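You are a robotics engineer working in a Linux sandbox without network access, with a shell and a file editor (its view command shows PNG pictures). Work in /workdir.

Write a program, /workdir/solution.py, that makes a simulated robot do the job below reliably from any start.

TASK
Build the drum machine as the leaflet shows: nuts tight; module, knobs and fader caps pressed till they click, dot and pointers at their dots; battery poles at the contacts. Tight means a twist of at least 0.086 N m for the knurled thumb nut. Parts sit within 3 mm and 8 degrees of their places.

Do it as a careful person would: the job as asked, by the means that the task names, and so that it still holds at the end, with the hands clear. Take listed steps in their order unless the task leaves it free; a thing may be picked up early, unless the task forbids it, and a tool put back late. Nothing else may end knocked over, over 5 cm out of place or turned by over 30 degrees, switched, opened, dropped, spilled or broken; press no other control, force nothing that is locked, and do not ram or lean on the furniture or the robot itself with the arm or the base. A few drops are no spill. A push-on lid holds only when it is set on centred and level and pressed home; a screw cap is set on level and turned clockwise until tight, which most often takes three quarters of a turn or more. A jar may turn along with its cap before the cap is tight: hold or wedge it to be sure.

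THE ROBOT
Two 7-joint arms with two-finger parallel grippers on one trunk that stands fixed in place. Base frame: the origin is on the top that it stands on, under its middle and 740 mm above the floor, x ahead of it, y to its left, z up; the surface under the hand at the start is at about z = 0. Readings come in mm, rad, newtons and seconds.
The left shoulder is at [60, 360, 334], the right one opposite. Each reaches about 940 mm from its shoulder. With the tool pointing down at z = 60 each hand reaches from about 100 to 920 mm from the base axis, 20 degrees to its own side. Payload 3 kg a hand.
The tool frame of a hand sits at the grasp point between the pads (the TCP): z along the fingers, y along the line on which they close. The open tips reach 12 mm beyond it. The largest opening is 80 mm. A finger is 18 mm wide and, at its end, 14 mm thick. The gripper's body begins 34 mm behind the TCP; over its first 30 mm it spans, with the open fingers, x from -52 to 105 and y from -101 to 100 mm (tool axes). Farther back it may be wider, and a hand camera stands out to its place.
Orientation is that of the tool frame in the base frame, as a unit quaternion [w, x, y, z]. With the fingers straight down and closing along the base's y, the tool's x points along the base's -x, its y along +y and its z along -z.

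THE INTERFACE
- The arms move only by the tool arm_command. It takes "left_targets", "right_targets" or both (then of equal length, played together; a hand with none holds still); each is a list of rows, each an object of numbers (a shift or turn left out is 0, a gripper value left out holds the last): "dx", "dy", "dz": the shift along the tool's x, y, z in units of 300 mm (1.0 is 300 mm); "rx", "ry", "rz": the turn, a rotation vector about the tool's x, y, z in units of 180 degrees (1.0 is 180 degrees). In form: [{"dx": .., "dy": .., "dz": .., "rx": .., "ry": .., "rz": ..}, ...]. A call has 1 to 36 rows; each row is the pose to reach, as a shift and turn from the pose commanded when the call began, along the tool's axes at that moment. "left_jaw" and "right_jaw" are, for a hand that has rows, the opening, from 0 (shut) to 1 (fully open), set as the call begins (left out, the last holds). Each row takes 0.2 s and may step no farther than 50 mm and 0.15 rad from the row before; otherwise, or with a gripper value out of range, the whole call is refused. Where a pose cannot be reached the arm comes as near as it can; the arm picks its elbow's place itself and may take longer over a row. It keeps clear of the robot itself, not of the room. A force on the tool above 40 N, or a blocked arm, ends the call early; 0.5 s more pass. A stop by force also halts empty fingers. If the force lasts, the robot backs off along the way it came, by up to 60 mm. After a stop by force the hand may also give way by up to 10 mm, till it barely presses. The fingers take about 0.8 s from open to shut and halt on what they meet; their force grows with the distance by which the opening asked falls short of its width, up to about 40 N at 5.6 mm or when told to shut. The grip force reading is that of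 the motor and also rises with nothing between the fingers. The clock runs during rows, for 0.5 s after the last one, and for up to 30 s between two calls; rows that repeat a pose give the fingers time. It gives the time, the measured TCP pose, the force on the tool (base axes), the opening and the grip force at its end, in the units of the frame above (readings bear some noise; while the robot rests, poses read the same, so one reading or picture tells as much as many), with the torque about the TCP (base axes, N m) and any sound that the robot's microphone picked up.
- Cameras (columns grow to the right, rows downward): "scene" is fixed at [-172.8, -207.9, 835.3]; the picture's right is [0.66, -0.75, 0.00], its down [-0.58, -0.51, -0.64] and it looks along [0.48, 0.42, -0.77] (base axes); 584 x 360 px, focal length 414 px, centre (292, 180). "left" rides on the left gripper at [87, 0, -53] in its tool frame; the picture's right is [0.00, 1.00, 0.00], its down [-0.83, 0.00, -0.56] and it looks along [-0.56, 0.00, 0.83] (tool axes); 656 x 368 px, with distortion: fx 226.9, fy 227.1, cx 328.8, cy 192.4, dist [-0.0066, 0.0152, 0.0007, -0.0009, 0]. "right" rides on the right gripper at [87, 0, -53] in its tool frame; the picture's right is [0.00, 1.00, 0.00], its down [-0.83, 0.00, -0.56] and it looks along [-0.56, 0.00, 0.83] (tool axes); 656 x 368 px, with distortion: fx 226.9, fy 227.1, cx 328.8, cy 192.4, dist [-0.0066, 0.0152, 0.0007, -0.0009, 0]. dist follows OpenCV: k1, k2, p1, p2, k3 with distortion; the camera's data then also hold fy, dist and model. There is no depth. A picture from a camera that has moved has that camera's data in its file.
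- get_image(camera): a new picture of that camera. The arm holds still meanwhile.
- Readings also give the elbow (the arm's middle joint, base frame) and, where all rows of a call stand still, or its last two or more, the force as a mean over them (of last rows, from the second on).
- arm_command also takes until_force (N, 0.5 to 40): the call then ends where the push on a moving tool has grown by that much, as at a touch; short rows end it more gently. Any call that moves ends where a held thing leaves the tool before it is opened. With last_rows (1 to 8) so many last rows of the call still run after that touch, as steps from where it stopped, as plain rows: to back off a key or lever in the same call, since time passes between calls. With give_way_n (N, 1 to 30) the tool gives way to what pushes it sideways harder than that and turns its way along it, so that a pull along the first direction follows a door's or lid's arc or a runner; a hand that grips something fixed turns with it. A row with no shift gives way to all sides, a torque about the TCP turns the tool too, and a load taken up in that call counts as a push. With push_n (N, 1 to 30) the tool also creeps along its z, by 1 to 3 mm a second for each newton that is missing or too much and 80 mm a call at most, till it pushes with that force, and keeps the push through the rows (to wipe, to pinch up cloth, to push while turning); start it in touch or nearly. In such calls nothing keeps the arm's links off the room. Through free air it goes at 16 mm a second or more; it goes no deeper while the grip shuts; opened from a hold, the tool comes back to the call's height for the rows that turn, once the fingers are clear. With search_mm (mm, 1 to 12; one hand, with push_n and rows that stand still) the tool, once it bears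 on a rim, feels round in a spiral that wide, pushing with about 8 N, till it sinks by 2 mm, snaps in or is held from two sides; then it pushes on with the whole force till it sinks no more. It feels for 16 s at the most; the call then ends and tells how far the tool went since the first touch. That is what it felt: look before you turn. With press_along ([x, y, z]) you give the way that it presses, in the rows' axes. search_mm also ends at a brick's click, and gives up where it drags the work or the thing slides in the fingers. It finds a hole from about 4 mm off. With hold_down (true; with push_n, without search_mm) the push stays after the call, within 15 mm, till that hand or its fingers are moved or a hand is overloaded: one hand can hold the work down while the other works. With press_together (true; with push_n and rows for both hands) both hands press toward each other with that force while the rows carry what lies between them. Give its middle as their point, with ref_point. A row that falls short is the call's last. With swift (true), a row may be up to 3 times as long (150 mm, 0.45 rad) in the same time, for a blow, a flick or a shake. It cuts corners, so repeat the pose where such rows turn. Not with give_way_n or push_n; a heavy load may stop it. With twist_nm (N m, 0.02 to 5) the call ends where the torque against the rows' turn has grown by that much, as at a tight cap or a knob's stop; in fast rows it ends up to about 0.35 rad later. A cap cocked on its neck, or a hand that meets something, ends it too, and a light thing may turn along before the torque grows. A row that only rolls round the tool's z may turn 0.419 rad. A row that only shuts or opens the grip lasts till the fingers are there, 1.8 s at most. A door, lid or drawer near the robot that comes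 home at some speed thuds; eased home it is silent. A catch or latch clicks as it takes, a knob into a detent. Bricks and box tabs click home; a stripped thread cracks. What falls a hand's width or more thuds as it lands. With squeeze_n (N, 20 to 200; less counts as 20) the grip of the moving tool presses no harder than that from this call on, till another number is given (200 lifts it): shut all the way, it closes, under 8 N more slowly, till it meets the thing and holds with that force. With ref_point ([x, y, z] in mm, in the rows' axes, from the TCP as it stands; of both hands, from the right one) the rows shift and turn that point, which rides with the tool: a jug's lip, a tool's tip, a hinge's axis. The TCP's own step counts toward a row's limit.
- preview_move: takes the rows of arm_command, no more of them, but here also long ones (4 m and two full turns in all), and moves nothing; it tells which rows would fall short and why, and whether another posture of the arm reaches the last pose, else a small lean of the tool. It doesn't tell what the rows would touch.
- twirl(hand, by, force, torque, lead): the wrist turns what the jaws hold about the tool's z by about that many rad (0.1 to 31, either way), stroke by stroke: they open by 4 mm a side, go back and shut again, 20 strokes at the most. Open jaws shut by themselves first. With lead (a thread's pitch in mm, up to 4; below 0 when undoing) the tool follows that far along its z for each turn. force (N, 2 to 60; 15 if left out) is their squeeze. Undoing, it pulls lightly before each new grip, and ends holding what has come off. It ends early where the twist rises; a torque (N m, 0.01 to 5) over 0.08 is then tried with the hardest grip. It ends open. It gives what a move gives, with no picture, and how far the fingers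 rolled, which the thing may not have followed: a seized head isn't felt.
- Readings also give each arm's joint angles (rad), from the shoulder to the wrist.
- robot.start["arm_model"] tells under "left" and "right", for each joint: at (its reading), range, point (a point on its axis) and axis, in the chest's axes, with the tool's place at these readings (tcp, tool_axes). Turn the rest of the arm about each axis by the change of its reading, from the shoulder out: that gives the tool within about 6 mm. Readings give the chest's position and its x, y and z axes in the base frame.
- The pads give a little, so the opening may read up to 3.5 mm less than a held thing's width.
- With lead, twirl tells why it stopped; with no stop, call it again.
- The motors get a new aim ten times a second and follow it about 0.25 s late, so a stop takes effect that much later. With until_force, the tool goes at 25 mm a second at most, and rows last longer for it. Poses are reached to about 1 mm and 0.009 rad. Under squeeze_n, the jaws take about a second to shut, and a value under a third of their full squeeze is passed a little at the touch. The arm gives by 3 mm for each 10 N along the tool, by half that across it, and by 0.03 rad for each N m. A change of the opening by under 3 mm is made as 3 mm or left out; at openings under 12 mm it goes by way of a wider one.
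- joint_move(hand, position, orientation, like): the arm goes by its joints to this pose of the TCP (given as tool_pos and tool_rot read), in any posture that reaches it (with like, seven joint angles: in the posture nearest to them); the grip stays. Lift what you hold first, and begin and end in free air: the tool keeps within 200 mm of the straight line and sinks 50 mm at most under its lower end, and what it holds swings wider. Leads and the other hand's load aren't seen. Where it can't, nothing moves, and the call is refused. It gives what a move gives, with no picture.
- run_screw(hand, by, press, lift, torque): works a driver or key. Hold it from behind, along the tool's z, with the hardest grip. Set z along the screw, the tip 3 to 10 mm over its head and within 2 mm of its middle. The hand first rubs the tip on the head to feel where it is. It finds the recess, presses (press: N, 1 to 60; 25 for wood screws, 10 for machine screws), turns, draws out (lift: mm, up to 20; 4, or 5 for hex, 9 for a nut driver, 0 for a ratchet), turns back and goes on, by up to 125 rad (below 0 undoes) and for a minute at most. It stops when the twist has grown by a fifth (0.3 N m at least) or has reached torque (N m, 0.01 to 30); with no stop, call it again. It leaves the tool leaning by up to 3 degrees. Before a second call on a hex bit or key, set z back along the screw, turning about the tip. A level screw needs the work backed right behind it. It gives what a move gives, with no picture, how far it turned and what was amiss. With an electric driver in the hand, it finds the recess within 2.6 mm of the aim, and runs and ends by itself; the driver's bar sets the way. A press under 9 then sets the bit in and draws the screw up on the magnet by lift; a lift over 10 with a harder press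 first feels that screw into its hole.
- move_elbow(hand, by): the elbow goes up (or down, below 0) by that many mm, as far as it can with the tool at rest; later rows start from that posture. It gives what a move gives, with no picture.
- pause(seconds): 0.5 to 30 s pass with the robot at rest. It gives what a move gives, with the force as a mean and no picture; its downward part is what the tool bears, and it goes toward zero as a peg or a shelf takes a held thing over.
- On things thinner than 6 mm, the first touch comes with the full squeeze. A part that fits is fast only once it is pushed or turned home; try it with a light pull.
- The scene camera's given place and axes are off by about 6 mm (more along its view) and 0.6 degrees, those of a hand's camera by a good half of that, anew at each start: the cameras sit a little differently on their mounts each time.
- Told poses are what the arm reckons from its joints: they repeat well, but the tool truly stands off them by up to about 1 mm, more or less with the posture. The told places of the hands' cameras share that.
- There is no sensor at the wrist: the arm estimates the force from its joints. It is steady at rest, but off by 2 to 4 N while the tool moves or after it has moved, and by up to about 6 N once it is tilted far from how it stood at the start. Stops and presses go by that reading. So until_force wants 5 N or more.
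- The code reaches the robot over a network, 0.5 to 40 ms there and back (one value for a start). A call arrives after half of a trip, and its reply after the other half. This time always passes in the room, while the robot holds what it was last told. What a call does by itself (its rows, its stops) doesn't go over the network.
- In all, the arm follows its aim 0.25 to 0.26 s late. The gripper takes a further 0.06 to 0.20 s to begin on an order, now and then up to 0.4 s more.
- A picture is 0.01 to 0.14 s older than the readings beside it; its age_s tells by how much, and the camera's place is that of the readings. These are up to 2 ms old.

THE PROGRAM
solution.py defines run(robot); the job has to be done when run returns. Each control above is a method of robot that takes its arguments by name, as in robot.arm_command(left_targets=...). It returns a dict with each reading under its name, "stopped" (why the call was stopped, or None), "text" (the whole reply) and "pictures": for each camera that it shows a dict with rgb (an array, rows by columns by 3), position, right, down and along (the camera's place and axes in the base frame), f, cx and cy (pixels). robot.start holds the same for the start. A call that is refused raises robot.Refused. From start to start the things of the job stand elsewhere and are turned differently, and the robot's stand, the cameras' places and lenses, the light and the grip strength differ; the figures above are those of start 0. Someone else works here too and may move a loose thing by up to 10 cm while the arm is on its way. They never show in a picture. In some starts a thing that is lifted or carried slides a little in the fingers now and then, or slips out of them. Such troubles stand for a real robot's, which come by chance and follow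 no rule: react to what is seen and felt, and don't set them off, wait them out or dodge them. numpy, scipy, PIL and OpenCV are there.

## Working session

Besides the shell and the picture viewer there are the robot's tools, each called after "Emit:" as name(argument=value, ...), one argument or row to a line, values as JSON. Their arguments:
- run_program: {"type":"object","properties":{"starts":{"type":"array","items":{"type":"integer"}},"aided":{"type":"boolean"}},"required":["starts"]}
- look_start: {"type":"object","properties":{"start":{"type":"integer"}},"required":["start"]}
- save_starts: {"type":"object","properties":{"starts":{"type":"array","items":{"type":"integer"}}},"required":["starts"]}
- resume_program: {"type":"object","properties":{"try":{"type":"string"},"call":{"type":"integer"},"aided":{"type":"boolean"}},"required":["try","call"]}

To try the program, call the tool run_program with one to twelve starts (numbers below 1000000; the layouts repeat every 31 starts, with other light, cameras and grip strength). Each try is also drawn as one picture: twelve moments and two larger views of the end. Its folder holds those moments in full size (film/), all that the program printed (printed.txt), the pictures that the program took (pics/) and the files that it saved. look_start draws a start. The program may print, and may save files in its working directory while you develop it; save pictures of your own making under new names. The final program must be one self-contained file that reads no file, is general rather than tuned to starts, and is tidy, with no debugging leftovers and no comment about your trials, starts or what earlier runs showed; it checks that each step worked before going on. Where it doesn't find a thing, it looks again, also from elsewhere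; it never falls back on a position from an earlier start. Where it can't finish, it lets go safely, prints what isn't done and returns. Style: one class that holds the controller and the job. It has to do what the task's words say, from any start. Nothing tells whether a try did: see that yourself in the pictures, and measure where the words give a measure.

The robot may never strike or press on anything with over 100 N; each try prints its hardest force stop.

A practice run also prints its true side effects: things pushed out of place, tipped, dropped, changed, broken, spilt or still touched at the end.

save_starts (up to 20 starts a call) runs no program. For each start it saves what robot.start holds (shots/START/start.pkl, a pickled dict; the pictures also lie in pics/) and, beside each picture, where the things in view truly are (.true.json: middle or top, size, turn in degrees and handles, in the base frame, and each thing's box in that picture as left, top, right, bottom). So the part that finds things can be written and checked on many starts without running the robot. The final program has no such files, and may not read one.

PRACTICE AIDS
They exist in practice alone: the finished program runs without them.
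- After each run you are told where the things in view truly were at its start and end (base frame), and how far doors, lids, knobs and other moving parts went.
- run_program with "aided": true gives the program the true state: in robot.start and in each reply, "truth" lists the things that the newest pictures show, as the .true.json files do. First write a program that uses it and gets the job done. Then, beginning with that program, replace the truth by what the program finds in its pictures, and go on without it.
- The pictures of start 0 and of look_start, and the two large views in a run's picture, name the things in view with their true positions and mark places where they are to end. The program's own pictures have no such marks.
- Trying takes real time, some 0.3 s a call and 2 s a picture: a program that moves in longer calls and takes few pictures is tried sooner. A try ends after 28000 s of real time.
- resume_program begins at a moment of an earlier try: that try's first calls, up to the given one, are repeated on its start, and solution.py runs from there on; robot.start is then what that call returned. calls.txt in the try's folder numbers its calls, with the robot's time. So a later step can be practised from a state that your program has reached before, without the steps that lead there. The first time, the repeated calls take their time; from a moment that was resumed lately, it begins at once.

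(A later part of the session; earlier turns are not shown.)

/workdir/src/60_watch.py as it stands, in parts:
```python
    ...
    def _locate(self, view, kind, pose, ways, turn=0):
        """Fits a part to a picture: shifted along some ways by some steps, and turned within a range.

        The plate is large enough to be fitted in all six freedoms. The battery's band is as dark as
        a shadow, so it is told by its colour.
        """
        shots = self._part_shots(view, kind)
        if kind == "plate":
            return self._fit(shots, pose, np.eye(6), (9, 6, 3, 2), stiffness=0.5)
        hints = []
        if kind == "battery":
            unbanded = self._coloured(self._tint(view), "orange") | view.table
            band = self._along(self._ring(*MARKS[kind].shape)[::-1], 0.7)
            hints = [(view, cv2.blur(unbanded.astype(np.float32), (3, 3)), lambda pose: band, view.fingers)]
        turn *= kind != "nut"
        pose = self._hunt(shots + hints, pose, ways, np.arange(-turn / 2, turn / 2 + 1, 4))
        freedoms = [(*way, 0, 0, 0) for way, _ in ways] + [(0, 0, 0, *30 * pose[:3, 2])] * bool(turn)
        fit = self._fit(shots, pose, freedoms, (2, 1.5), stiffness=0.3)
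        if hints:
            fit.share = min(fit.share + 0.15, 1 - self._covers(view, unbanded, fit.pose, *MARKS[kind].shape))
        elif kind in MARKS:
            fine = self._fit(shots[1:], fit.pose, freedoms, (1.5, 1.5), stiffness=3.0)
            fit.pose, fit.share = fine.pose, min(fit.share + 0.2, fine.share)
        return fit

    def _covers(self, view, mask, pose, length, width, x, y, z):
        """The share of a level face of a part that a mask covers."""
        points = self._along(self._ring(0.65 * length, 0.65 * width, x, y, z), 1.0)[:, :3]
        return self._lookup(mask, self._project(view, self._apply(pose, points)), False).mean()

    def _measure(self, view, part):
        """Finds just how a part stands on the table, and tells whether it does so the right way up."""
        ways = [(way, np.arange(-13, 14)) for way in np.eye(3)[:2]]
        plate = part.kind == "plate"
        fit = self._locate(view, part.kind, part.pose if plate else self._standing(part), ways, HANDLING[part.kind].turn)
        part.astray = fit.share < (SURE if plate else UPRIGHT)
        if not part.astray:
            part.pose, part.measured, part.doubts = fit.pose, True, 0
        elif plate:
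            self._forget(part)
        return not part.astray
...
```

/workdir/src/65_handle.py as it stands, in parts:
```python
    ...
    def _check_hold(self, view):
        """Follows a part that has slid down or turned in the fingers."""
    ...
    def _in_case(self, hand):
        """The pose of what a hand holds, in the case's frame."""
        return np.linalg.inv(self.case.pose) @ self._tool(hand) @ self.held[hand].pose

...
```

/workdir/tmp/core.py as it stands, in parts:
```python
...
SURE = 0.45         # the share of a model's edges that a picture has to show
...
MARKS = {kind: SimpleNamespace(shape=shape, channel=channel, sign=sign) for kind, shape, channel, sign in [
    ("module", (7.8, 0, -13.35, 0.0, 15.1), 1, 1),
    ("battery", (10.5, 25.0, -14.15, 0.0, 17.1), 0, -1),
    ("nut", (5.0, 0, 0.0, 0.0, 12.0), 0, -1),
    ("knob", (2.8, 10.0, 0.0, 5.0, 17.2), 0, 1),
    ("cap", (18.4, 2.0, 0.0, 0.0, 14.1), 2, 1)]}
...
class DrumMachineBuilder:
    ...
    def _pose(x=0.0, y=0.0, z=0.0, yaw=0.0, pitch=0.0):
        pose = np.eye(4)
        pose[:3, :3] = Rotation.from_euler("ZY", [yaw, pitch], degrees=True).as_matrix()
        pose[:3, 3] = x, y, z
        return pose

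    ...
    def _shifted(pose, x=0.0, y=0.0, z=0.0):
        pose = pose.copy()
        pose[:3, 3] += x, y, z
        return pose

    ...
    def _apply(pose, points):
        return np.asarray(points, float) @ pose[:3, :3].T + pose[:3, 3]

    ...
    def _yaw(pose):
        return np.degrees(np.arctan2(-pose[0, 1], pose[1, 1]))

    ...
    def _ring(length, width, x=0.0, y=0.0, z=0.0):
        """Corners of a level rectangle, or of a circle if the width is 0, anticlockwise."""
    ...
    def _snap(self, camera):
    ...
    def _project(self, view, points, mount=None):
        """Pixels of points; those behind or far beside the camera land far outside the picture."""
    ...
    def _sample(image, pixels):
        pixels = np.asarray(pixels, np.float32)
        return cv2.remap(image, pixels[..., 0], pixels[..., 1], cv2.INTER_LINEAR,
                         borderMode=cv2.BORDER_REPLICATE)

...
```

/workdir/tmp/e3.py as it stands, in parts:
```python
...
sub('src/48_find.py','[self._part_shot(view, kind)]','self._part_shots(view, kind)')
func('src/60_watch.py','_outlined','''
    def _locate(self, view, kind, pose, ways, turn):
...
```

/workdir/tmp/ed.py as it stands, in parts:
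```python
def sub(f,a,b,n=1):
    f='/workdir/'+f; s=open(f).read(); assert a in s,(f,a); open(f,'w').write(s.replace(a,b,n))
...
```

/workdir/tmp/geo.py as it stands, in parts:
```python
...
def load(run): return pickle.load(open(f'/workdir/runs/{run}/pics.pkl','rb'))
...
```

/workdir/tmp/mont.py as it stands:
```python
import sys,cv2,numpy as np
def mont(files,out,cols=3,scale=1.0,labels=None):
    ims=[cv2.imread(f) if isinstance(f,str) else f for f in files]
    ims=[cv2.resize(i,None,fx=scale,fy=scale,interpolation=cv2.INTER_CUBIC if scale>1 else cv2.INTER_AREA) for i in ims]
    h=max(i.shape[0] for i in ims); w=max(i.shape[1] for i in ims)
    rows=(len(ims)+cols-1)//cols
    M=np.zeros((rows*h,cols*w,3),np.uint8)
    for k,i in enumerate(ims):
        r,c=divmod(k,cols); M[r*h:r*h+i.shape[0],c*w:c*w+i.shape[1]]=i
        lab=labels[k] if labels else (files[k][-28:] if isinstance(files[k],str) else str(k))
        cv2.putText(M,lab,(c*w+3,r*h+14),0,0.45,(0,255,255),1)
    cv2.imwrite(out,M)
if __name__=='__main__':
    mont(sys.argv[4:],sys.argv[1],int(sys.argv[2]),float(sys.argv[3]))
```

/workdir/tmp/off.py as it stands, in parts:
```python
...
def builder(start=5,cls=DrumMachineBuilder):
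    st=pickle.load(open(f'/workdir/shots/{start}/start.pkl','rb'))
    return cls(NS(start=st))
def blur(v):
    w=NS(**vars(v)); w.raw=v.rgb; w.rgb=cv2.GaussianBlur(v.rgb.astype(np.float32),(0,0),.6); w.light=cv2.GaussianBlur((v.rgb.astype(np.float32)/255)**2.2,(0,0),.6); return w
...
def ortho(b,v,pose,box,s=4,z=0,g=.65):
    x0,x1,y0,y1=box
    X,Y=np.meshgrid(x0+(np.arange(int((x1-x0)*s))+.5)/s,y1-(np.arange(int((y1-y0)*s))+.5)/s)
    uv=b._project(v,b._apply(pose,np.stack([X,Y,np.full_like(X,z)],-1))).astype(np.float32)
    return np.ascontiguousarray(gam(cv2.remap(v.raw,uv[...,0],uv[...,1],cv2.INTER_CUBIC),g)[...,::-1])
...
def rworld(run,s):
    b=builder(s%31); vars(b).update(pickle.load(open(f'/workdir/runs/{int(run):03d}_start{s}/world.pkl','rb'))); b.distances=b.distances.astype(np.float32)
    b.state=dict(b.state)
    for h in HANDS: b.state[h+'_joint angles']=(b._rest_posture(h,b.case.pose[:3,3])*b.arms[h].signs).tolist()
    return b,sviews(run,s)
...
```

View /workdir/tmp/a.png

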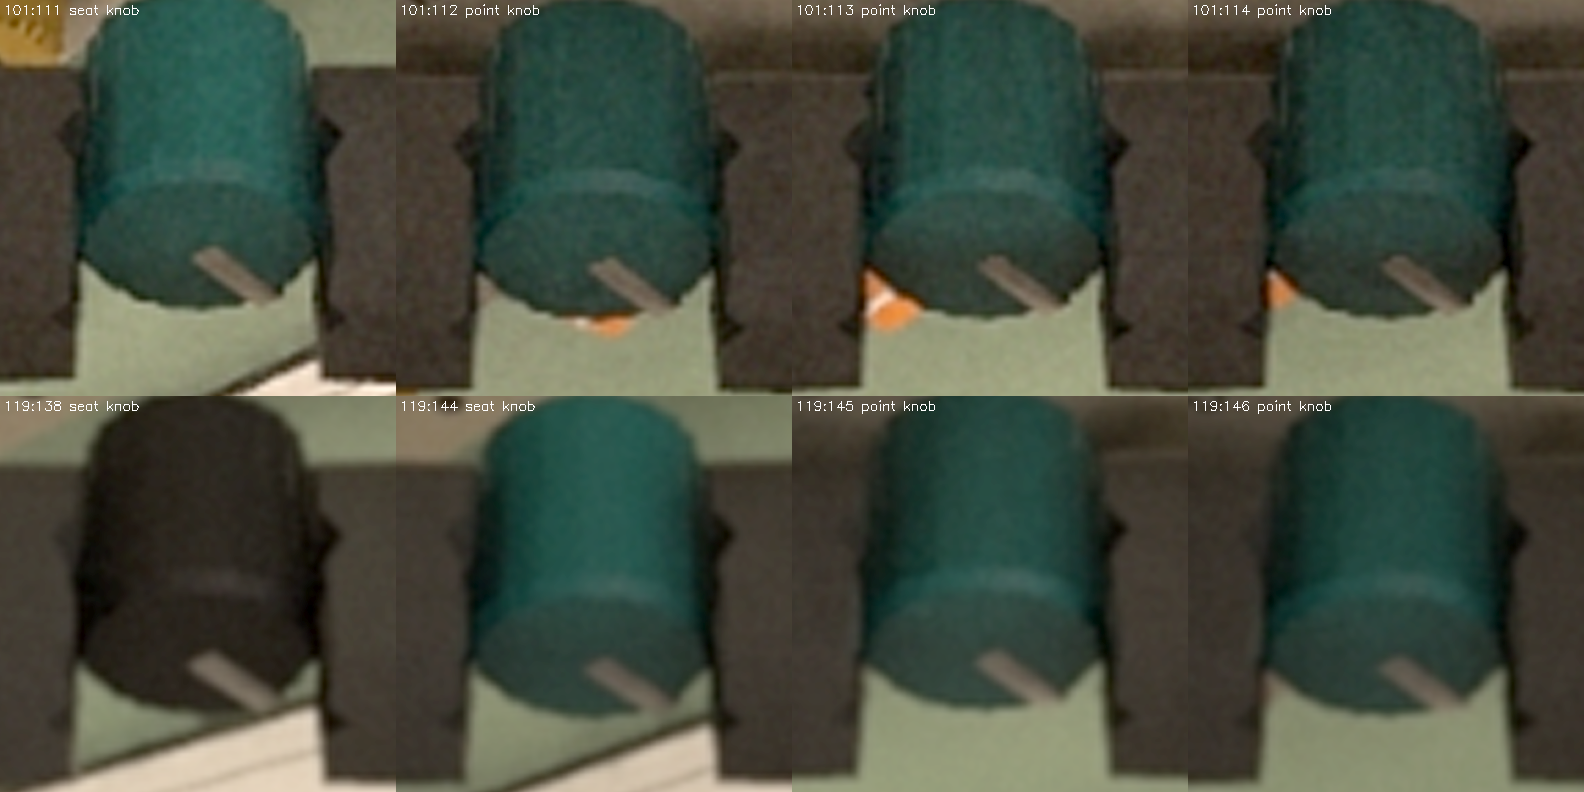

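```bash
cd /workdir/tmp && cat > t91.py <<'E'
from off import *
import re
vec=lambda s:np.array(list(map(float,re.search(r'\[([^\]]*)\]',s)[1].split())))
out=[]
for f in sorted(sum((glob.glob(f'/workdir/runs/{r}_start*/log.txt') for r in ('040','041')),[])):
    r,s=f.split('/')[-2].split('_start'); L=open(f).read().split('\n')
    if s=='78': continue
    b,V=rworld(r,int(s))
    for i,l in enumerate(L):
        m=re.match(r'\s+#\d+ pic (\d+) (\w+) (\w+) knob',l)
        if m and m[3] in('hover','grasp','seat','verify','regrip','point'):
            fits=[]; j=i+1
            while j<len(L) and not re.match(r'\s+#',L[j]):
                if L[j].startswith('    fit'): fits.append(L[j])
                j+=1
            k=[n for n,x in enumerate(fits) if x.split()[1]=='2' and n+1<len(fits) and fits[n+1].split()[1]=='1' and int(x.split()[-2])<120]
            if not k: continue
            x=fits[k[-1]+1]
            pose=b._pose(*vec(x),float(re.search(r' y(\S+)',x)[1]))
            v=V[int(m[1])]
            t=[t for t in v.truth or [] if 'knob' in t['name'] and np.hypot(*(pose[:2,3]-t['centre'][:2]))<6]
            out.append(NS(name=f'{s}:{m[1]} {m[3]}',v=v,pose=pose,true=t[0]['yaw'] if t else None,colour=t[0]['name'][:5] if t else '',share=float(x.split()[-1])))
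            o=out[-1]; print(o.name,o.colour,o.true,round(b._yaw(pose),1),o.share,'' if o.true is None else round((b._yaw(pose)-o.true+180)%360-180,1),'grip',round(b._yaw(np.linalg.inv(pose)@v.tool)))
for o in out: o.v.raw=o.v.raw; del o.v.rgb,o.v.light; o.v.rgb=o.v.raw; o.v.loose=o.v.truth=None
pickle.dump(out,open('knobs.pkl','wb'))
E
python3 t91.py | pr -2 -t -w 130
```

```text
88:94 hover black -61.0 -63.5 1.0 -2.5 grip -152		 101:117 point	None -99.0 0.91	 grip 145
88:95 hover black -61.0 -60.6 1.0 0.4 grip 47			 101:118 point	None -89.5 0.91	 grip 143
88:96 grasp black -61.0 -57.0 0.43 4.0 grip 47			 101:119 verify	 None -91.0 1.0	 grip 144
88:97 seat black -87.0 -84.5 0.83 2.5 grip 48			 119:135 hover black -61.0 -63.3 1.0 -2.3 grip -167
88:98 point black -90.0 -86.5 0.87 3.5 grip 47			 119:136 hover black -61.0 -61.2 1.0 -0.2 grip 48
88:99 verify black -90.0 -88.2 1.0 1.8 grip 49			 119:137 grasp black -61.0 -65.5 0.87 -4.5 grip 54
88:100 hover teal  -47.0 -48.9 1.0 -1.9 grip 99			 119:138 seat black -80.0 -78.1 0.87 1.9 grip 48
88:101 hover teal  -47.0 -51.3 1.0 -4.3 grip 132		 119:139 point black -86.0 -81.7 0.7 4.3 grip 45
88:102 grasp teal  -47.0 -50.9 0.91 -3.9 grip 129		 119:140 verify black -87.0 -85.7 1.0 1.3 grip 49
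88:103 seat teal  -83.0 -87.0 0.83 -4.0 grip 129		 119:141 hover teal  -47.0 -46.4 1.0 0.6 grip 96
88:104 point teal  -83.0 -86.5 0.78 -3.5 grip 129		 119:142 hover teal  -47.0 -47.7 1.0 -0.7 grip 51
88:105 verify teal  -83.0 -84.9 1.0 -1.9 grip 127		 119:143 grasp teal  -47.0 -46.4 0.74 0.6 grip 49
88:106 hover  None 110.6 1.0  grip 19				 119:144 seat teal  -85.0 -87.6 0.91 -2.6 grip 52
88:107 hover  None 110.2 1.0  grip -34				 119:145 point teal  -85.0 -79.2 0.65 5.8 grip 46
88:108 grasp  None 110.4 1.0  grip -35				 119:146 point teal  -90.0 -87.3 0.7 2.7 grip 49
88:109 seat  None -90.9 1.0  grip -31				 119:147 verify teal  -93.0 -91.3 1.0 1.7 grip 53
88:110 point  None -85.9 1.0  grip -33				 119:148 hover	None 109.0 1.0	grip -59
88:111 verify  None -86.3 1.0  grip -32				 119:149 hover	None 107.6 1.0	grip -128
88:112 hover  None -29.3 1.0  grip 159				 119:150 grasp	None 105.6 1.0	grip -128
88:113 hover  None -28.4 1.0  grip -36				 119:151 seat  None -84.0 1.0  grip -129
88:114 grasp  None -29.5 1.0  grip -34				 119:152 point	None -85.5 1.0	grip -128
88:115 seat  None -87.1 1.0  grip -34				 119:153 verify	 None -86.9 1.0	 grip -127
88:116 point  None -89.2 1.0  grip -33				 119:154 hover	None -31.2 1.0	grip 161
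88:117 verify  None -88.4 1.0  grip -34				 119:155 hover	None -29.8 1.0	grip -36
101:86 hover black -159.0 -158.0 1.0 1.0 grip 28		 119:156 grasp	None -29.0 1.0	grip -36
101:87 hover black -159.0 -157.4 1.0 1.6 grip 34		 119:157 seat  None -85.0 1.0  grip -36
101:88 grasp black -159.0 -157.3 0.95 1.7 grip 35		 119:158 point	None -85.7 1.0	grip -34
101:89 seat black -93.0 -91.9 0.95 1.1 grip 35			 119:159 verify	 None -84.0 1.0	 grip -35
101:90 point black -93.0 -90.1 0.95 2.9 grip 34			 121:111 hover	None -62.3 1.0	grip -168
101:91 verify black -92.0 -90.6 1.0 1.4 grip 35			 121:112 hover	None -62.7 1.0	grip 145
101:92 hover teal  -176.0 -179.1 1.0 -3.1 grip 129		 121:113 grasp	None -63.7 1.0	grip 146
101:93 hover teal  -176.0 -179.6 1.0 -3.6 grip 130		 121:114 seat  None -3.7 0.86  grip 143
101:94 grasp teal  -176.0 -178.1 0.83 -2.1 grip 128		 121:115 point	None -8.4 0.82	grip 145
101:95 seat teal  -89.0 -94.4 0.78 -5.4 grip 131		 121:116 verify	 None -6.5 1.0	grip 143
101:96 point teal  -86.0 -90.0 0.78 -4.0 grip 130		 121:117 hover teal  -62.0 -62.4 1.0 -0.4 grip 112
101:97 verify teal  -86.0 -86.1 1.0 -0.1 grip 126		 121:118 hover teal  -62.0 -61.9 1.0 0.1 grip -35
101:98 hover black -162.0 -162.8 1.0 -0.8 grip 113		 121:119 grasp teal  -62.0 -65.0 1.0 -3.0 grip -32
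101:99 hover black -162.0 -161.2 1.0 0.8 grip 49		 121:120 seat teal  -4.0 -2.4 1.0 1.6 grip -36
101:100 grasp black -163.0 -158.7 0.83 4.3 grip 48		 121:121 point teal  -7.0 -6.6 1.0 0.4 grip -35
101:101 seat black -95.0 -99.7 0.78 -4.7 grip 56		 121:122 verify teal  -7.0 -5.1 1.0 1.9 grip -37
101:102 point black -87.0 -83.5 0.83 3.5 grip 48		 121:123 hover black -81.0 -81.6 1.0 -0.6 grip 132
101:103 point black -95.0 -90.4 0.83 4.6 grip 47		 121:124 hover black -81.0 -83.0 1.0 -2.0 grip 147
101:104 verify black -95.0 -94.5 1.0 0.5 grip 52		 121:125 grasp black -81.0 -82.7 0.95 -1.7 grip 145
101:105 hover  None -162.9 1.0	grip 88				 121:126 seat black -5.0 -9.2 0.91 -4.2 grip 148
101:106 hover  None -165.8 1.0	grip 91				 121:127 point black -2.0 -6.2 0.91 -4.2 grip 147
101:107 grasp  None -164.5 0.57	 grip 87			 121:128 verify black -2.0 -3.5 1.0 -1.5 grip 145
101:109 hover  None -161.5 1.0	grip 48				 121:129 hover	None 34.1 1.0  grip -109
101:110 grasp  None -159.7 0.78	 grip 48			 121:130 hover	None 35.4 1.0  grip -125
101:111 seat  None -89.9 0.74  grip 47				 121:131 grasp	None 25.6 0.61	grip -114
101:112 point  None -101.7 0.83	 grip 58			 121:133 hover	None 45.0 1.0  grip -46
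101:113 point  None -95.8 0.7  grip 62				 121:134 grasp	None 46.3 1.0  grip -36
101:114 point  None -75.4 0.74	grip 46				 121:135 seat  None -6.3 1.0  grip -36
101:115 regrip	None -99.2 1.0	grip 153			 121:136 point	None -6.4 1.0  grip -35
101:116 grasp  None -101.3 0.87	 grip 147			 121:137 verify	 None -6.9 1.0	grip -34
```

```bash
cd /workdir/tmp && cat > t92.py <<'E'
from off import *
from scipy.special import erf
b=builder(5)
D=pickle.load(open('knobs.pkl','rb'))
for o in D: o.v=blur(o.v)
# truth for those without: same knob in other starts is at the same yaw? leave None
def pointer(b,v,pose,R=7.2,stiff=0.0,W=2.8,z=17.1,sig=0.9,y0=0.0,back=-3.5):
    g=np.mgrid[-4.5:4.6:.3,back:8:.3].reshape(2,-1).T
    g=g[np.linalg.norm(g,axis=1)<R]
    P=b._apply(pose,np.c_[g,np.full(len(g),z)])
    px=b._project(v,P)
    val=b._sample(v.light[...,0].copy(),px[None])[0]
    # blur in mm along each of the knob's axes
    c=b._apply(pose,[(0,4,z),(1,4,z),(0,5,z)]); J=(b._project(v,c[1:])-b._project(v,c[0])).T
    s=sig*np.linalg.norm(np.linalg.inv(J),axis=1)*np.sqrt(2)
    def res(p):
        x=g[:,0]-p[0]-p[1]*g[:,1]; y=g[:,1]
        t=(erf((x+W/2)/s[0]/p[3])-erf((x-W/2)/s[0]/p[3]))*(1+erf((y-p[2])/s[1]/p[3]))/4
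        A=np.c_[t,np.ones(len(t)),g]
        k=np.linalg.lstsq(A,val,rcond=None)[0]
        return np.r_[(A@k-val)/val.std(),stiff*p[0],.3*p[2],.5*(p[3]-1)]
    f=least_squares(res,[0,0,0,1.])
    return -np.degrees(np.arctan(f.x[1])),f.x,np.sqrt(2*f.cost/len(g))
if __name__=='__main__':
  for o in D:
    b.mount[o.v.camera]=o.v.mount
    if o.true is None: continue
    e0=(b._yaw(o.pose)-o.true+180)%360-180
    r=[pointer(b,o.v,o.pose,stiff=k) for k in (0,3,100)]
    o.e=[e0]+[e0+x[0] for x in r]
    print(f'{o.name:16s}',o.colour,'grip',f'{b._yaw(np.linalg.inv(o.pose)@o.v.tool):5.0f}',np.round(o.e,1),r[0][1],round(r[0][2],2))
  for kinds in (('hover','verify'),('grasp','seat','point')):
    E=np.array([o.e for o in D if o.true is not None and o.name.split()[1] in kinds]); print(kinds,np.sqrt((E**2).mean(0)),np.abs(E).max(0))
E
python3 t92.py
```

```text
88:94 hover      black grip  -152 [-2.5  0.6  0.5 -1.9] [ 0.22 -0.05  0.12  0.74] 0.17
88:95 hover      black grip    47 [ 0.4 -0.1 -0.2 -0.2] [ 0.    0.01 -0.02  0.73] 0.15
88:96 grasp      black grip    47 [  4.  -11.2   2.6  -1. ] [-0.95  0.27 -0.43  1.77] 0.47
88:97 seat       black grip    48 [ 2.5 -1.8 -1.7 -1.2] [-0.05  0.07  0.09  0.79] 0.23
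88:98 point      black grip    47 [ 3.5 -1.5 -1.4 -0.7] [-0.06  0.09  0.06  0.79] 0.23
88:99 verify     black grip    49 [1.8 0.2 0.3 0.8] [-0.05  0.03  0.21  0.8 ] 0.2
88:100 hover     teal  grip    99 [-1.9  0.9  0.8 -1.9] [ 0.25 -0.05  0.01  0.8 ] 0.16
88:101 hover     teal  grip   132 [-4.3 -0.1 -0.3 -3.9] [ 0.33 -0.07  0.11  0.78] 0.16
88:102 grasp     teal  grip   129 [-3.9  0.4  0.3 -0.9] [ 0.11 -0.08  0.1   0.86] 0.25
88:103 seat      teal  grip   129 [-4.   2.5  2.4  0.2] [ 0.21 -0.11  0.49  0.93] 0.28
88:104 point     teal  grip   129 [-3.5  2.5  2.4  0.9] [ 0.14 -0.11  0.63  0.97] 0.3
88:105 verify    teal  grip   127 [-1.9  0.6  0.5 -0.1] [ 0.05 -0.04  0.36  0.89] 0.21
101:86 hover     black grip    28 [ 1.  -0.4 -0.3  0.1] [-0.04  0.02 -0.02  0.88] 0.1
101:87 hover     black grip    34 [1.6 0.1 0.2 0.9] [-0.07  0.03  0.08  0.88] 0.09
101:88 grasp     black grip    35 [ 1.7 -4.6 -4.5 -2.5] [-0.17  0.11  0.01  0.92] 0.25
101:89 seat      black grip    35 [ 1.1 -3.8 -3.7 -1.8] [-0.17  0.09  0.16  0.9 ] 0.17
101:90 point     black grip    34 [ 2.9 -3.  -2.8 -0. ] [-0.25  0.1   0.17  0.89] 0.15
101:91 verify    black grip    35 [ 1.4 -1.8 -1.6  0.1] [-0.16  0.06  0.17  0.89] 0.14
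101:92 hover     teal  grip   129 [-3.1 -0.4 -0.5 -2.6] [ 0.19 -0.05  0.19  0.91] 0.11
101:93 hover     teal  grip   130 [-3.6 -0.4 -0.6 -3. ] [ 0.23 -0.06  0.51  0.91] 0.11
101:94 grasp     teal  grip   128 [-2.1  4.2  4.   1.2] [ 0.26 -0.11  0.19  1.03] 0.19
101:95 seat      teal  grip   131 [-5.4  3.1  2.9 -0.5] [ 0.3  -0.15  0.12  0.98] 0.22
101:96 point     teal  grip   130 [-4.   3.2  3.   0.9] [ 0.19 -0.13  0.06  0.98] 0.22
101:97 verify    teal  grip   126 [-0.1  0.4  0.4  0.2] [ 0.02 -0.01  0.15  0.98] 0.14
101:98 hover     black grip   113 [-0.8  0.2  0.2 -0.4] [ 0.05 -0.02  0.04  0.9 ] 0.1
101:99 hover     black grip    49 [ 0.8 -0.7 -0.6  0.2] [-0.08  0.03  0.05  0.89] 0.11
101:100 grasp    black grip    48 [ 4.3 -1.5 -1.4  1.1] [-0.22  0.1   0.25  0.97] 0.22
101:101 seat     black grip    56 [-4.7 -3.5 -3.5 -2.8] [-0.06 -0.02  0.23  1.02] 0.21
101:102 point    black grip    48 [ 3.5 -1.6 -1.6 -0.6] [-0.09  0.09  0.3   0.96] 0.25
101:103 point    black grip    47 [ 4.6 -1.9 -1.8 -0.1] [-0.16  0.11  0.29  0.95] 0.21
101:104 verify   black grip    52 [ 0.5 -0.1 -0.1  0.4] [-0.05  0.01  0.21  0.94] 0.15
119:135 hover    black grip  -167 [-2.3 -0.6 -0.7 -1.5] [ 0.07 -0.03  0.16  0.91] 0.09
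119:136 hover    black grip    48 [-0.2 -0.7 -0.7 -0.9] [ 0.02  0.01 -0.02  0.93] 0.09
119:137 grasp    black grip    54 [-4.5 -2.8 -2.8 -2.9] [ 0.01 -0.03  0.25  1.05] 0.17
119:138 seat     black grip    48 [ 1.9 -2.5 -2.4 -0.8] [-0.15  0.08  0.23  1.  ] 0.17
119:139 point    black grip    45 [ 4.3 -3.4 -3.1 -0.6] [-0.25  0.13  0.42  0.97] 0.32
119:140 verify   black grip    49 [ 1.3 -1.  -0.9  0.9] [-0.16  0.04  0.06  0.93] 0.16
119:141 hover    teal  grip    96 [0.6 0.3 0.4 0.8] [-0.04  0.    0.15  1.01] 0.11
119:142 hover    teal  grip    51 [-0.7 -0.7 -0.8 -1.4] [0.06 0.   0.16 0.96] 0.09
119:143 grasp    teal  grip    49 [ 0.6 -2.9 -2.9 -2.8] [-0.01  0.06  0.32  1.05] 0.28
119:144 seat     teal  grip    52 [-2.6 -3.  -3.  -2.5] [-0.04  0.01  0.4   1.08] 0.24
119:145 point    teal  grip    46 [ 5.8 -3.1 -3.1 -2.9] [-0.02  0.16  0.29  1.01] 0.34
119:146 point    teal  grip    49 [ 2.7 -3.8 -3.8 -4.1] [0.02 0.11 0.51 1.07] 0.35
119:147 verify   teal  grip    53 [ 1.7 -1.1 -1.   0.4] [-0.13  0.05  0.14  0.97] 0.15
121:117 hover    teal  grip   112 [-0.4 -0.1 -0.1 -0.4] [ 0.02 -0.    0.17  0.86] 0.15
121:118 hover    teal  grip   -35 [ 0.1  0.1  0.1 -0.5] [0.05 0.   0.01 0.84] 0.13
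121:119 grasp    teal  grip   -32 [-3.   2.3  2.  -3. ] [ 0.45 -0.09  0.03  0.92] 0.19
121:120 seat     teal  grip   -36 [1.6 3.4 3.3 1.2] [ 0.18 -0.03 -0.2   0.92] 0.25
121:121 point    teal  grip   -35 [ 0.4  2.1  1.9 -0.4] [ 0.2  -0.03 -0.12  0.92] 0.24
121:122 verify   teal  grip   -37 [1.9 0.4 0.4 0.8] [-0.04  0.03 -0.09  0.89] 0.18
121:123 hover    black grip   132 [-0.6  0.3  0.2 -0. ] [ 0.02 -0.01  0.01  0.81] 0.14
121:124 hover    black grip   147 [-2.  -0.4 -0.5 -1.4] [ 0.09 -0.03 -0.05  0.8 ] 0.14
121:125 grasp    black grip   145 [-1.7  2.8  2.7  1.1] [ 0.13 -0.08  0.14  0.86] 0.2
121:126 seat     black grip   148 [-4.2  3.6  3.5  0.7] [ 0.24 -0.14  0.08  0.86] 0.24
121:127 point    black grip   147 [-4.2  2.1  2.   0.2] [ 0.15 -0.11  0.05  0.86] 0.25
121:128 verify   black grip   145 [-1.5  0.6  0.6 -0.2] [ 0.07 -0.04  0.31  0.88] 0.19
('hover', 'verify') [1.79 0.62 0.6  1.36] [4.3  1.75 1.63 3.89]
('grasp', 'seat', 'point') [3.5  3.52 2.78 1.74] [ 5.8  11.19  4.48  4.06]
```

```bash
cd /workdir/tmp && cat > t93.py <<'E'
from off import *
b=builder(5)
D=pickle.load(open('knobs.pkl','rb'))
for o in D: o.v=blur(o.v)
def pointer(b,v,pose,R=7.2,stiff=0.0,W=2.8,z=17.1,grad=True,fixsig=None):
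    square=b._ring(20,20,z=z)
    px=b._project(v,b._apply(pose,square))
    H=cv2.getPerspectiveTransform(np.float32(px),np.float32(square[:,:2]))
    lo,hi=np.floor(px.min(0)).astype(int),np.ceil(px.max(0)).astype(int)
    U=np.mgrid[lo[0]:hi[0]:.5,lo[1]:hi[1]:.5].T
    G=cv2.perspectiveTransform(U,H); x,y=G[...,0],G[...,1]
    m=(np.hypot(x,y)<R)&(np.abs(x)<4.5)&(y>-3.5)
    val=b._sample(v.light[...,0].copy(),U)[m]
    def res(p):
        t=np.clip((W/2-np.abs(x-p[0]-p[1]*y))/.5+.5,0,1)*np.clip((y-p[2])/.5+.5,0,1)
        t=ndimage.gaussian_filter(t,2*(fixsig or p[3]))[m]
        A=np.c_[t,np.ones(len(t)),x[m],y[m],t*y[m]] if grad else np.c_[t,np.ones(len(t))]
        k=np.linalg.lstsq(A,val,rcond=None)[0]
        return np.r_[(A@k-val)/val.std(),stiff*p[0],.3*p[2],.5*(p[3]-.85)]
    f=least_squares(res,[0,0,0,.85],diff_step=None,bounds=([-2,-.5,-2,.4],[2,.5,2,1.6]))
    return -np.degrees(np.arctan(f.x[1])),f.x,np.sqrt(2*f.cost/m.sum())
if __name__=='__main__':
  opts=[dict(),dict(grad=False),dict(R=6.6),dict(R=7.8),dict(stiff=10),dict(stiff=20),dict(stiff=100),dict(fixsig=.85,stiff=10,grad=False)]
  for o in D:
    b.mount[o.v.camera]=o.v.mount
    if o.true is None: continue
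    e0=(b._yaw(o.pose)-o.true+180)%360-180
    r=[pointer(b,o.v,o.pose,**k) for k in opts]
    o.e=[e0]+[e0+x[0] for x in r]
    if o.name.split()[1] not in('hover','verify'): print(f'{o.name:16s}',o.colour,'grip',f'{b._yaw(np.linalg.inv(o.pose)@o.v.tool):5.0f}',np.round(o.e,1),r[0][1],round(r[0][2],2))
  for kinds in (('hover','verify'),('grasp','seat','point')):
    E=np.array([o.e for o in D if o.true is not None and o.name.split()[1] in kinds]); print(kinds,np.sqrt((E**2).mean(0)),np.abs(E).max(0))
E
time python3 t93.py
```

```text
88:96 grasp      black grip    47 [  4.   -9.5  -8.4  30.6 -16.1  29.6  29.3  29.3 -22.6] [-0.98  0.24  0.02  1.6 ] 0.48
88:97 seat       black grip    48 [ 2.5 -1.5 -1.4 -1.5 -2.6 -1.4 -1.3 -1.2 -1.4] [-0.02  0.07  0.01  0.68] 0.23
88:98 point      black grip    47 [ 3.5 -1.2 -1.2 -1.1 -2.1 -1.1 -0.9 -0.8 -1.1] [-0.04  0.08  0.01  0.68] 0.23
88:102 grasp     teal  grip   129 [-3.9 -0.2 -0.1 -0.1  0.1 -0.4 -0.7 -0.9 -0. ] [ 0.06 -0.07  0.18  0.76] 0.25
88:103 seat      teal  grip   129 [-4.   2.7  2.1  1.3  6.   1.7  1.   0.4  1.3] [ 0.21 -0.12  0.15  0.79] 0.24
88:104 point     teal  grip   129 [-3.5  2.8  1.7  2.1  4.7  1.9  1.5  1.1  1.4] [ 0.16 -0.11  0.16  0.79] 0.24
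101:88 grasp     black grip    35 [ 1.7 -4.  -4.5 -4.3 -4.  -3.5 -2.9 -2.3 -3.9] [-0.13  0.1   0.23  0.84] 0.14
101:89 seat      black grip    35 [ 1.1 -3.5 -3.6 -3.5 -4.7 -2.9 -2.2 -1.8 -3. ] [-0.14  0.08  0.22  0.81] 0.16
101:90 point     black grip    34 [ 2.9 -2.6 -2.7 -2.5 -3.4 -1.6 -0.7  0.  -1.6] [-0.22  0.1   0.19  0.8 ] 0.15
101:94 grasp     teal  grip   128 [-2.1  3.7  3.8  3.4  4.3  2.8  1.8  1.1  2.8] [ 0.21 -0.1   0.22  0.93] 0.19
101:95 seat      teal  grip   131 [-5.4  2.7  2.7  1.4  5.4  1.5  0.5 -0.5  1.5] [ 0.27 -0.14  0.12  0.88] 0.23
101:96 point     teal  grip   130 [-4.   2.8  2.7  1.8  4.4  2.   1.4  0.9  2. ] [ 0.16 -0.12  0.04  0.88] 0.22
101:100 grasp    black grip    48 [ 4.3 -1.2 -1.1 -1.1 -1.8 -0.4  0.4  1.  -0.3] [-0.2   0.1   0.12  0.86] 0.22
101:101 seat     black grip    56 [-4.7 -3.  -2.9 -2.9 -4.  -2.9 -2.9 -2.8 -2.9] [-0.01 -0.03  0.14  0.87] 0.21
101:102 point    black grip    48 [ 3.5 -1.4 -1.2 -1.  -2.4 -1.1 -0.8 -0.7 -0.9] [-0.07  0.09  0.02  0.84] 0.22
101:103 point    black grip    47 [ 4.6 -1.7 -1.5 -1.1 -2.6 -0.9 -0.5 -0.1 -0.8] [-0.14  0.11  0.16  0.85] 0.2
119:137 grasp    black grip    54 [-4.5 -2.3 -2.2 -2.2 -2.5 -2.5 -2.8 -2.9 -2.5] [ 0.05 -0.04  0.09  0.88] 0.16
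119:138 seat     black grip    48 [ 1.9 -2.  -2.  -2.2 -2.1 -1.5 -1.1 -0.9 -1.5] [-0.1   0.07  0.19  0.91] 0.17
119:139 point    black grip    45 [ 4.3 -3.4 -2.6 -2.1 -5.7 -2.3 -1.4 -0.9 -1.7] [-0.23  0.13 -0.08  0.89] 0.24
119:143 grasp    teal  grip    49 [ 0.6 -2.6 -2.2 -2.6 -3.3 -2.7 -2.8 -2.9 -2.5] [ 0.02  0.06 -0.21  0.92] 0.21
119:144 seat     teal  grip    52 [-2.6 -2.7 -2.  -1.8 -4.7 -2.6 -2.6 -2.5 -2.3] [-0.02  0.    0.04  0.92] 0.19
119:145 point    teal  grip    46 [ 5.8 -3.2 -2.2 -2.  -5.6 -3.1 -3.1 -3.1 -2.4] [-0.01  0.16 -0.23  0.94] 0.28
119:146 point    teal  grip    49 [ 2.7 -3.9 -2.6 -2.6 -6.7 -4.1 -4.1 -4.1 -3.3] [ 0.02  0.12 -0.3   0.94] 0.25
121:119 grasp    teal  grip   -32 [-3.   2.   2.   2.   2.3  0.2 -1.6 -3.1  0.2] [ 0.43 -0.09  0.07  0.81] 0.2
121:120 seat     teal  grip   -36 [1.6 2.9 2.9 2.9 3.2 2.3 1.7 1.  2.4] [ 0.14 -0.02 -0.01  0.79] 0.18
121:121 point    teal  grip   -35 [ 0.4  1.6  1.7  1.6  1.7  0.9  0.2 -0.5  1. ] [ 0.16 -0.02  0.05  0.78] 0.18
121:125 grasp    black grip   145 [-1.7  2.1  2.3  2.1  2.7  1.8  1.4  1.1  2.1] [ 0.09 -0.07  0.26  0.76] 0.18
121:126 seat     black grip   148 [-4.2  2.7  3.4  2.2  5.4  2.   1.3  0.5  2.4] [ 0.18 -0.12  0.21  0.76] 0.21
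121:127 point    black grip   147 [-4.2  1.2  1.9  0.9  2.9  0.8  0.4 -0.1  1.4] [ 0.1  -0.1   0.23  0.77] 0.2
('hover', 'verify') [1.79 0.52 0.52 0.51 0.57 0.82 1.15 1.36 0.81] [4.3  1.43 1.43 1.71 1.57 2.09 3.27 3.87 2.05]
('grasp', 'seat', 'point') [3.5  3.09 2.84 6.07 4.88 5.89 5.73 5.72 4.65] [ 5.8   9.52  8.35 30.56 16.06 29.65 29.25 29.34 22.57]
real	0m10.880s
user	0m10.614s
sys	0m0.360s
```

```bash
cd /workdir/tmp && cat > t94.py <<'E'
from off import *
b=builder(5)
D=pickle.load(open('knobs.pkl','rb'))
ims=[]
for o in D:
    if o.name.split()[0] in sys.argv[1:]:
        v=blur(o.v); b.mount[v.camera]=v.mount
        pose=b._pose(*o.pose[:3,3],o.true)
        im=ortho(b,v,pose,(-11,11,-11,13),s=16,z=17.1,g=.55)
        for x in (-1.4,1.4): cv2.line(im,(int((x+11)*16),0),(int((x+11)*16),13*16),(0,255,0),1)
        cv2.circle(im,(176,208),int(7.2*16),(0,255,255),1)
        cv2.putText(im,o.name,(3,14),0,.45,(255,255,255)); ims.append(im)
n=min(4,len(ims)); ims+= [np.zeros_like(ims[0])]*(-len(ims)%n)
cv2.imwrite('/workdir/tmp/a.png',np.vstack([np.hstack(ims[i:i+n]) for i in range(0,len(ims),n)]))
E
python3 t94.py 101:87 101:88 101:89 101:95 88:97 88:103 121:120 119:146
```

```text
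(no output)
```

View /workdir/tmp/a.png

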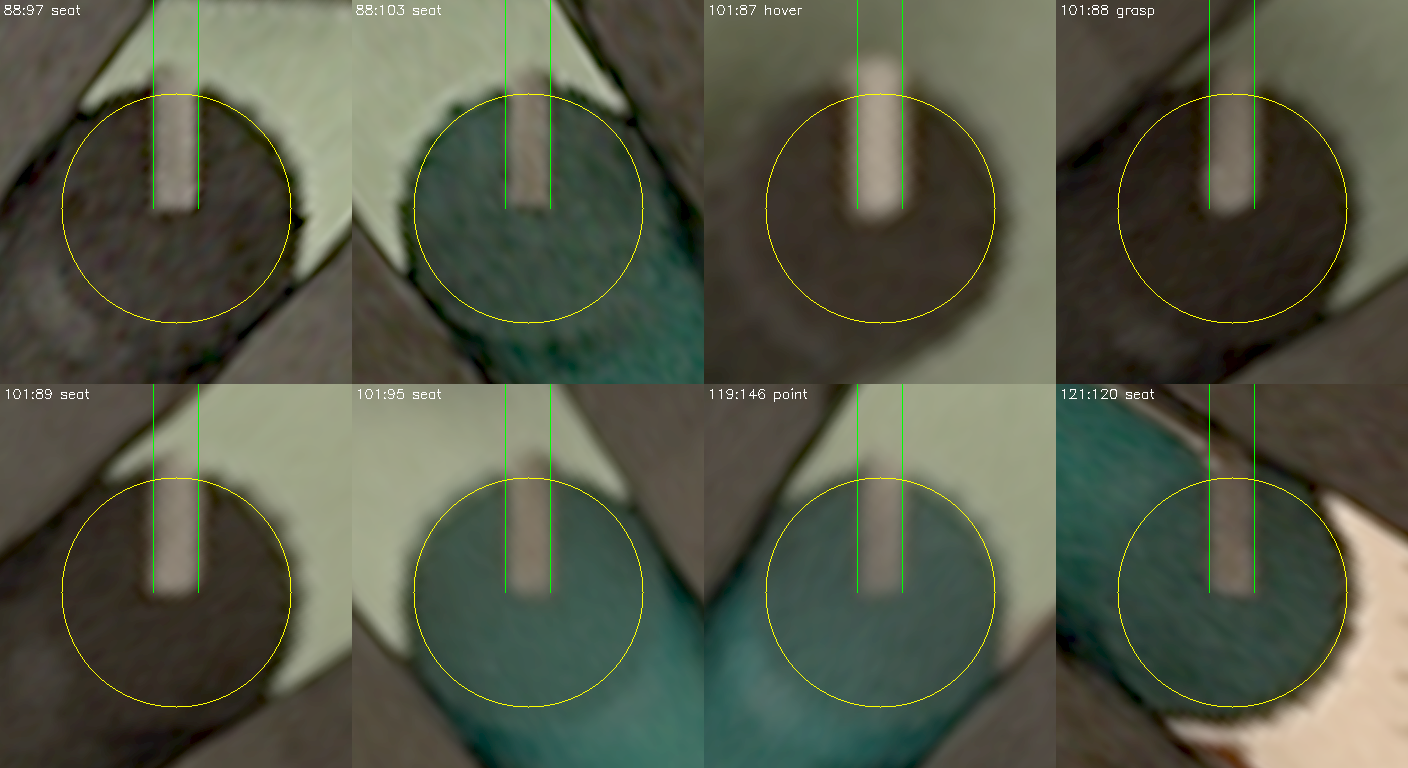

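```bash
cd /workdir/tmp && cat > t95.py <<'E'
from off import *
b=builder(5)
D=pickle.load(open('knobs.pkl','rb'))
for o in D: o.v=blur(o.v)
def pointed(b,v,pose,y0=1.5,y1=6.1,stiff=1.0,half=2.6,z=17.1):
    x,y=np.mgrid[-half:half+.1:.2,y0:y1:.25]
    at=pose.copy()
    for _ in range(3):
        shade=b._sample(v.light[...,0].copy(),b._project(v,b._apply(at,np.dstack([x,y,np.full_like(x,z)]))))
        w=np.maximum(shade-shade.mean(0),0)
        mid=(w*x).sum(0)/w.sum(0)
        off=b._apply(np.linalg.inv(at),pose[:3,3])[0]
        slope,shift=np.polyfit(np.r_[0,y[0]],np.r_[off,mid],1,w=np.r_[stiff,np.ones(len(mid))])
        at=at@b._pose(shift,yaw=-np.degrees(slope))
    return b._yaw(at)
opts=[dict(stiff=s,y0=y0,y1=y1) for y0,y1 in((1.5,6.1),(1.5,5.6),(.8,6.1),(2,6.6)) for s in (0,1,2,4,100)]
for o in D:
    b.mount[o.v.camera]=o.v.mount
    if o.true is None: continue
    o.e=[(pointed(b,o.v,o.pose,**k)-o.true+180)%360-180 for k in opts]
    if o.name.split()[1] not in('hover','verify'): print(f'{o.name:14s}',o.colour,f'{b._yaw(np.linalg.inv(o.pose)@o.v.tool):4.0f}',np.round(o.e[:10],1))
for kinds in (('hover','verify'),('grasp','seat','point')):
    E=np.array([o.e for o in D if o.true is not None and o.name.split()[1] in kinds]); print(kinds,'\n',np.sqrt((E**2).mean(0)),'\n',np.abs(E).max(0))
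E
time python3 t95.py
```

```text
88:96 grasp    black   47 [-70.5 -31.2  24.1  48.4  51.8 -66.5  31.4  54.   59.1  60.6]
88:97 seat     black   48 [-2.4 -2.2 -2.1 -2.  -2.  -2.7 -2.5 -2.3 -2.1 -2.1]
88:98 point    black   47 [-2.4 -2.  -1.6 -1.3 -1.1 -2.4 -2.  -1.5 -1.2 -1.1]
88:102 grasp   teal   129 [ 1.4  1.   0.5  0.2 -0.   2.   1.3  0.7  0.2  0. ]
88:103 seat    teal   129 [ 2.8  1.8  0.7 -0.  -0.4  3.1  1.8  0.6 -0.2 -0.6]
88:104 point   teal   129 [2.5 2.  1.4 0.9 0.7 3.  2.2 1.4 0.9 0.7]
101:88 grasp   black   35 [-4.8 -4.2 -3.6 -3.1 -2.9 -5.4 -4.5 -3.7 -3.2 -2.9]
101:89 seat    black   35 [-2.9 -2.7 -2.4 -2.1 -2.  -3.1 -2.7 -2.3 -2.1 -2. ]
101:90 point   black   34 [-2.4 -1.6 -0.8 -0.2  0.1 -2.5 -1.6 -0.7 -0.1  0.2]
101:94 grasp   teal   128 [4.6 3.5 2.2 1.3 0.8 4.7 3.2 1.8 0.9 0.5]
101:95 seat    teal   131 [ 2.   1.  -0.2 -1.1 -1.5  1.3  0.2 -0.9 -1.6 -2. ]
101:96 point   teal   130 [ 2.9  2.2  1.3  0.7  0.3  2.3  1.6  0.8  0.2 -0. ]
101:100 grasp  black   48 [-1.4 -0.6  0.3  1.   1.3 -1.4 -0.4  0.6  1.2  1.5]
101:101 seat   black   56 [-2.9 -2.9 -3.  -3.  -3.  -3.  -3.  -3.  -3.1 -3.1]
101:102 point  black   48 [-1.  -0.8 -0.7 -0.6 -0.6 -1.  -0.9 -0.7 -0.6 -0.6]
101:103 point  black   47 [-1.  -0.6 -0.3  0.   0.1 -1.  -0.6 -0.2  0.1  0.2]
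119:137 grasp  black   54 [-2.5 -2.8 -3.1 -3.4 -3.5 -2.4 -2.8 -3.2 -3.5 -3.6]
119:138 seat   black   48 [-2.7 -2.3 -1.8 -1.5 -1.3 -3.4 -2.7 -2.  -1.6 -1.4]
119:139 point  black   45 [-2.  -1.5 -0.9 -0.5 -0.3 -2.2 -1.5 -0.8 -0.4 -0.2]
119:143 grasp  teal    49 [-2.4 -2.7 -3.1 -3.4 -3.6 -3.  -3.3 -3.6 -3.8 -3.9]
119:144 seat   teal    52 [-0.6 -1.2 -1.9 -2.4 -2.6 -0.6 -1.3 -2.1 -2.6 -2.8]
119:145 point  teal    46 [-0.7 -1.4 -2.2 -2.8 -3.1 -1.1 -1.9 -2.7 -3.1 -3.4]
119:146 point  teal    49 [-1.6 -2.3 -3.  -3.6 -3.9 -1.6 -2.4 -3.3 -3.8 -4.1]
121:119 grasp  teal   -32 [ 3.1  1.1 -0.9 -2.4 -3.1  3.7  1.1 -1.2 -2.8 -3.5]
121:120 seat   teal   -36 [3.1 2.6 1.9 1.5 1.3 3.9 3.1 2.2 1.6 1.3]
121:121 point  teal   -35 [ 2.   1.2  0.4 -0.2 -0.5  2.5  1.4  0.4 -0.2 -0.6]
121:125 grasp  black  145 [3.3 2.8 2.2 1.8 1.6 3.1 2.6 2.  1.7 1.5]
121:126 seat   black  148 [ 3.4  2.5  1.4  0.7  0.3  2.9  1.9  0.9  0.2 -0.1]
121:127 point  black  147 [ 0.6  0.3 -0.1 -0.3 -0.5  0.7  0.3 -0.1 -0.4 -0.5]
('hover', 'verify') 
 [0.75 0.73 1.04 1.37 1.55 0.89 0.84 1.19 1.51 1.68 0.75 0.65 0.86 1.28 1.58 0.73 0.73 1.03 1.29 1.42] 
 [2.1  1.47 2.5  3.53 4.07 2.73 1.78 2.78 3.85 4.37 2.4  1.87 1.89 3.29 4.17 1.67 1.73 2.63 3.4  3.79]
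('grasp', 'seat', 'point') 
 [13.33  6.16  4.84  9.18  9.81 12.64  6.23 10.22 11.14 11.44 12.45  7.29  2.45  8.85  9.78 13.08  6.67  1.86  4.22  6.47] 
 [70.52 31.19 24.11 48.45 51.79 66.49 31.43 54.05 59.05 60.64 65.44 37.05  7.41 46.56 51.65 69.24 34.28  3.18 20.55 33.38]
real	0m2.108s
user	0m1.960s
sys	0m0.298s
```

```bash
cd /workdir/tmp && python3 - <<'E'
from ed import *
sub('src/60_watch.py','''            fit.pose, fit.share = fine.pose, min(fit.share + 0.2, fine.share)
        return fit
''','''            fit.pose, fit.share = fine.pose, min(fit.share + 0.2, fine.share)
        if kind == "knob" and fit.share > SURE:
            fit.pose = self._pointed(view, fit.pose)
        return fit

    def _pointed(self, view, pose):
        """A knob's pose, turned to the middle line of its pointer where that is well within its top."""
        x, y = np.mgrid[-2.6:2.7:0.2, 2.0:6.6:0.25]
        points = np.dstack([x, y, np.full_like(x, MARKS["knob"].shape[4])])
        line = pose
        for _ in range(3):
            shades = self._sample(view.light, self._project(view, self._apply(line, points)))[..., 0]
            weights = np.maximum(shades - shades.mean(0), 1e-9)
            middles = np.r_[self._apply(np.linalg.inv(line), pose[:3, 3])[0], (weights * x).sum(0) / weights.sum(0)]
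            slope, shift = np.polyfit(np.r_[0, y[0]], middles, 1, w=np.r_[2, np.ones(len(y[0]))])
            line = line @ self._pose(shift, yaw=-np.degrees(slope))
        return pose @ self._pose(yaw=self._yaw(np.linalg.inv(pose) @ line))
''')
sub('src/65_handle.py','''        for _ in range(3):
            self._check_hold(self._snap(hand))
            askew = self._yaw(self._in_case(hand))
            if abs(askew) < 3:
                return''','''        for allowed in (1.2, 1.5, 2.5, 4.0):
            self._check_hold(self._snap(hand))
            askew = self._yaw(self._in_case(hand))
            if abs(askew) < allowed:
                return''')
E
cd .. && ./build.sh && cd tmp && cat > t96.py <<'E'
from off import *
b=builder(5)
D=pickle.load(open('knobs.pkl','rb'))
rng=np.random.default_rng(0)
for o in D:
    if o.name.split()[1] not in ('seat','point'): continue
    v=blur(o.v); b.mount[v.camera]=v.mount; r=[]
    for k in range(4):
        guess=b._shifted(o.pose,0,0,rng.uniform(-1,2))@b._pose(yaw=rng.uniform(-25,25))
        b.held[v.camera]=NS(thing=NS(kind='knob'),pose=np.linalg.inv(v.tool)@guess)
        b._check_hold(v); p=v.tool@b.held[v.camera].pose
        r.append((b._yaw(p)-(o.true if o.true is not None else b._yaw(o.pose))+180)%360-180)
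    print(o.name,o.true,np.round(r,1),'grip',round(b._yaw(np.linalg.inv(p)@v.tool),1))
E
python3 t96.py | pr -2 -t -w 140
```

```text
2133 solution.py
88:97 seat -87.0 [-0.9 -0.9 -0.9 -1. ] grip 51.2		      101:117 point None [2.3 2.2 2.2 2.1] grip 143.0
88:98 point -90.0 [-0.4 -0.1 -0.4 -0.4] grip 51.0		      101:118 point None [1.3 0.6 0.7 0.6] grip 142.6
88:103 seat -83.0 [0.1 0.3 0.1 0.1] grip 125.2			      119:138 seat -80.0 [-1.2 -0.9 -1.	 -1.3] grip 51.0
88:104 point -83.0 [0.7 1.9 1.8 0.5] grip 124.8			      119:139 point -86.0 [-1.	-2.  -1.2 -0.2] grip 49.6
88:109 seat None [2.9 2.8 2.5 2.6] grip -34.0			      119:144 seat -85.0 [-0.7 -0.7 -0.8 -0.8] grip 50.1
88:110 point None [1.3 1.2 1.1 1.1] grip -34.1			      119:145 point -85.0 [-1.3 -1.1 -1.3 -1.5] grip 53.7
88:115 seat None [ 16.6 -13.  -22.1 -17.5] grip -16.6		      119:146 point -90.0 [-1.5 -1.  -1.1 -1.9] grip 53.8
88:116 point None [1.9 2.2 2.2 2.5] grip -35.9			      119:151 seat None [-0.3 -1.3 -0.3 -1.1] grip -127.9
101:89 seat -93.0 [-1.1 -1.2 -1.2 -1.1] grip 37.7		      119:152 point None [0.7 0.5 0.7 0.8] grip -129.3
101:90 point -93.0 [-0.1 -0.3 -0.  -0.1] grip 37.1		      119:157 seat None [  6.7 -16.8  -9.1  -2. ] grip -33.9
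101:95 seat -89.0 [ 0.1 -0.1  0.  -0.1] grip 126.1		      119:158 point None [0.6 1.3 0.6 0.8] grip -34.4
101:96 point -86.0 [1.3 0.3 0.4 1. ] grip 125.3			      121:114 seat None [4.2 4.4 4.4 4.2] grip 138.7
101:101 seat -95.0 [-0.5 -0.6 -0.3 -0.8] grip 52.1		      121:115 point None [4.3 4.3 4.3 4.3] grip 140.4
101:102 point -87.0 [0.4 0.4 0.2 0.5] grip 51.4			      121:120 seat -4.0 [2.2 2.2 2.5 2.5] grip -36.7
101:103 point -95.0 [0.6 0.6 0.3 0.7] grip 51.3			      121:121 point -7.0 [1.6 1.6 1.5 1.5] grip -36.4
101:111 seat None [-4.7 -5.  -4.5 -4.7] grip 51.9		      121:126 seat -5.0 [1.  1.	 0.9 1. ] grip 142.4
101:112 point None [3.2 1.  4.2 1.1] grip 56.5			      121:127 point -2.0 [-0.2 -0.4 -0.7 -0.8] grip 143.9
101:113 point None [10.1  9.2  9.2 10.4] grip 51.7		      121:135 seat None [-20.3 -21.3  -3.6   4.3] grip -40.5
101:114 point None [-5.9 -6.  -5.7 -5.8] grip 52.0		      121:136 point None [1.  1.7 1.6 1.6] grip -36.5
```

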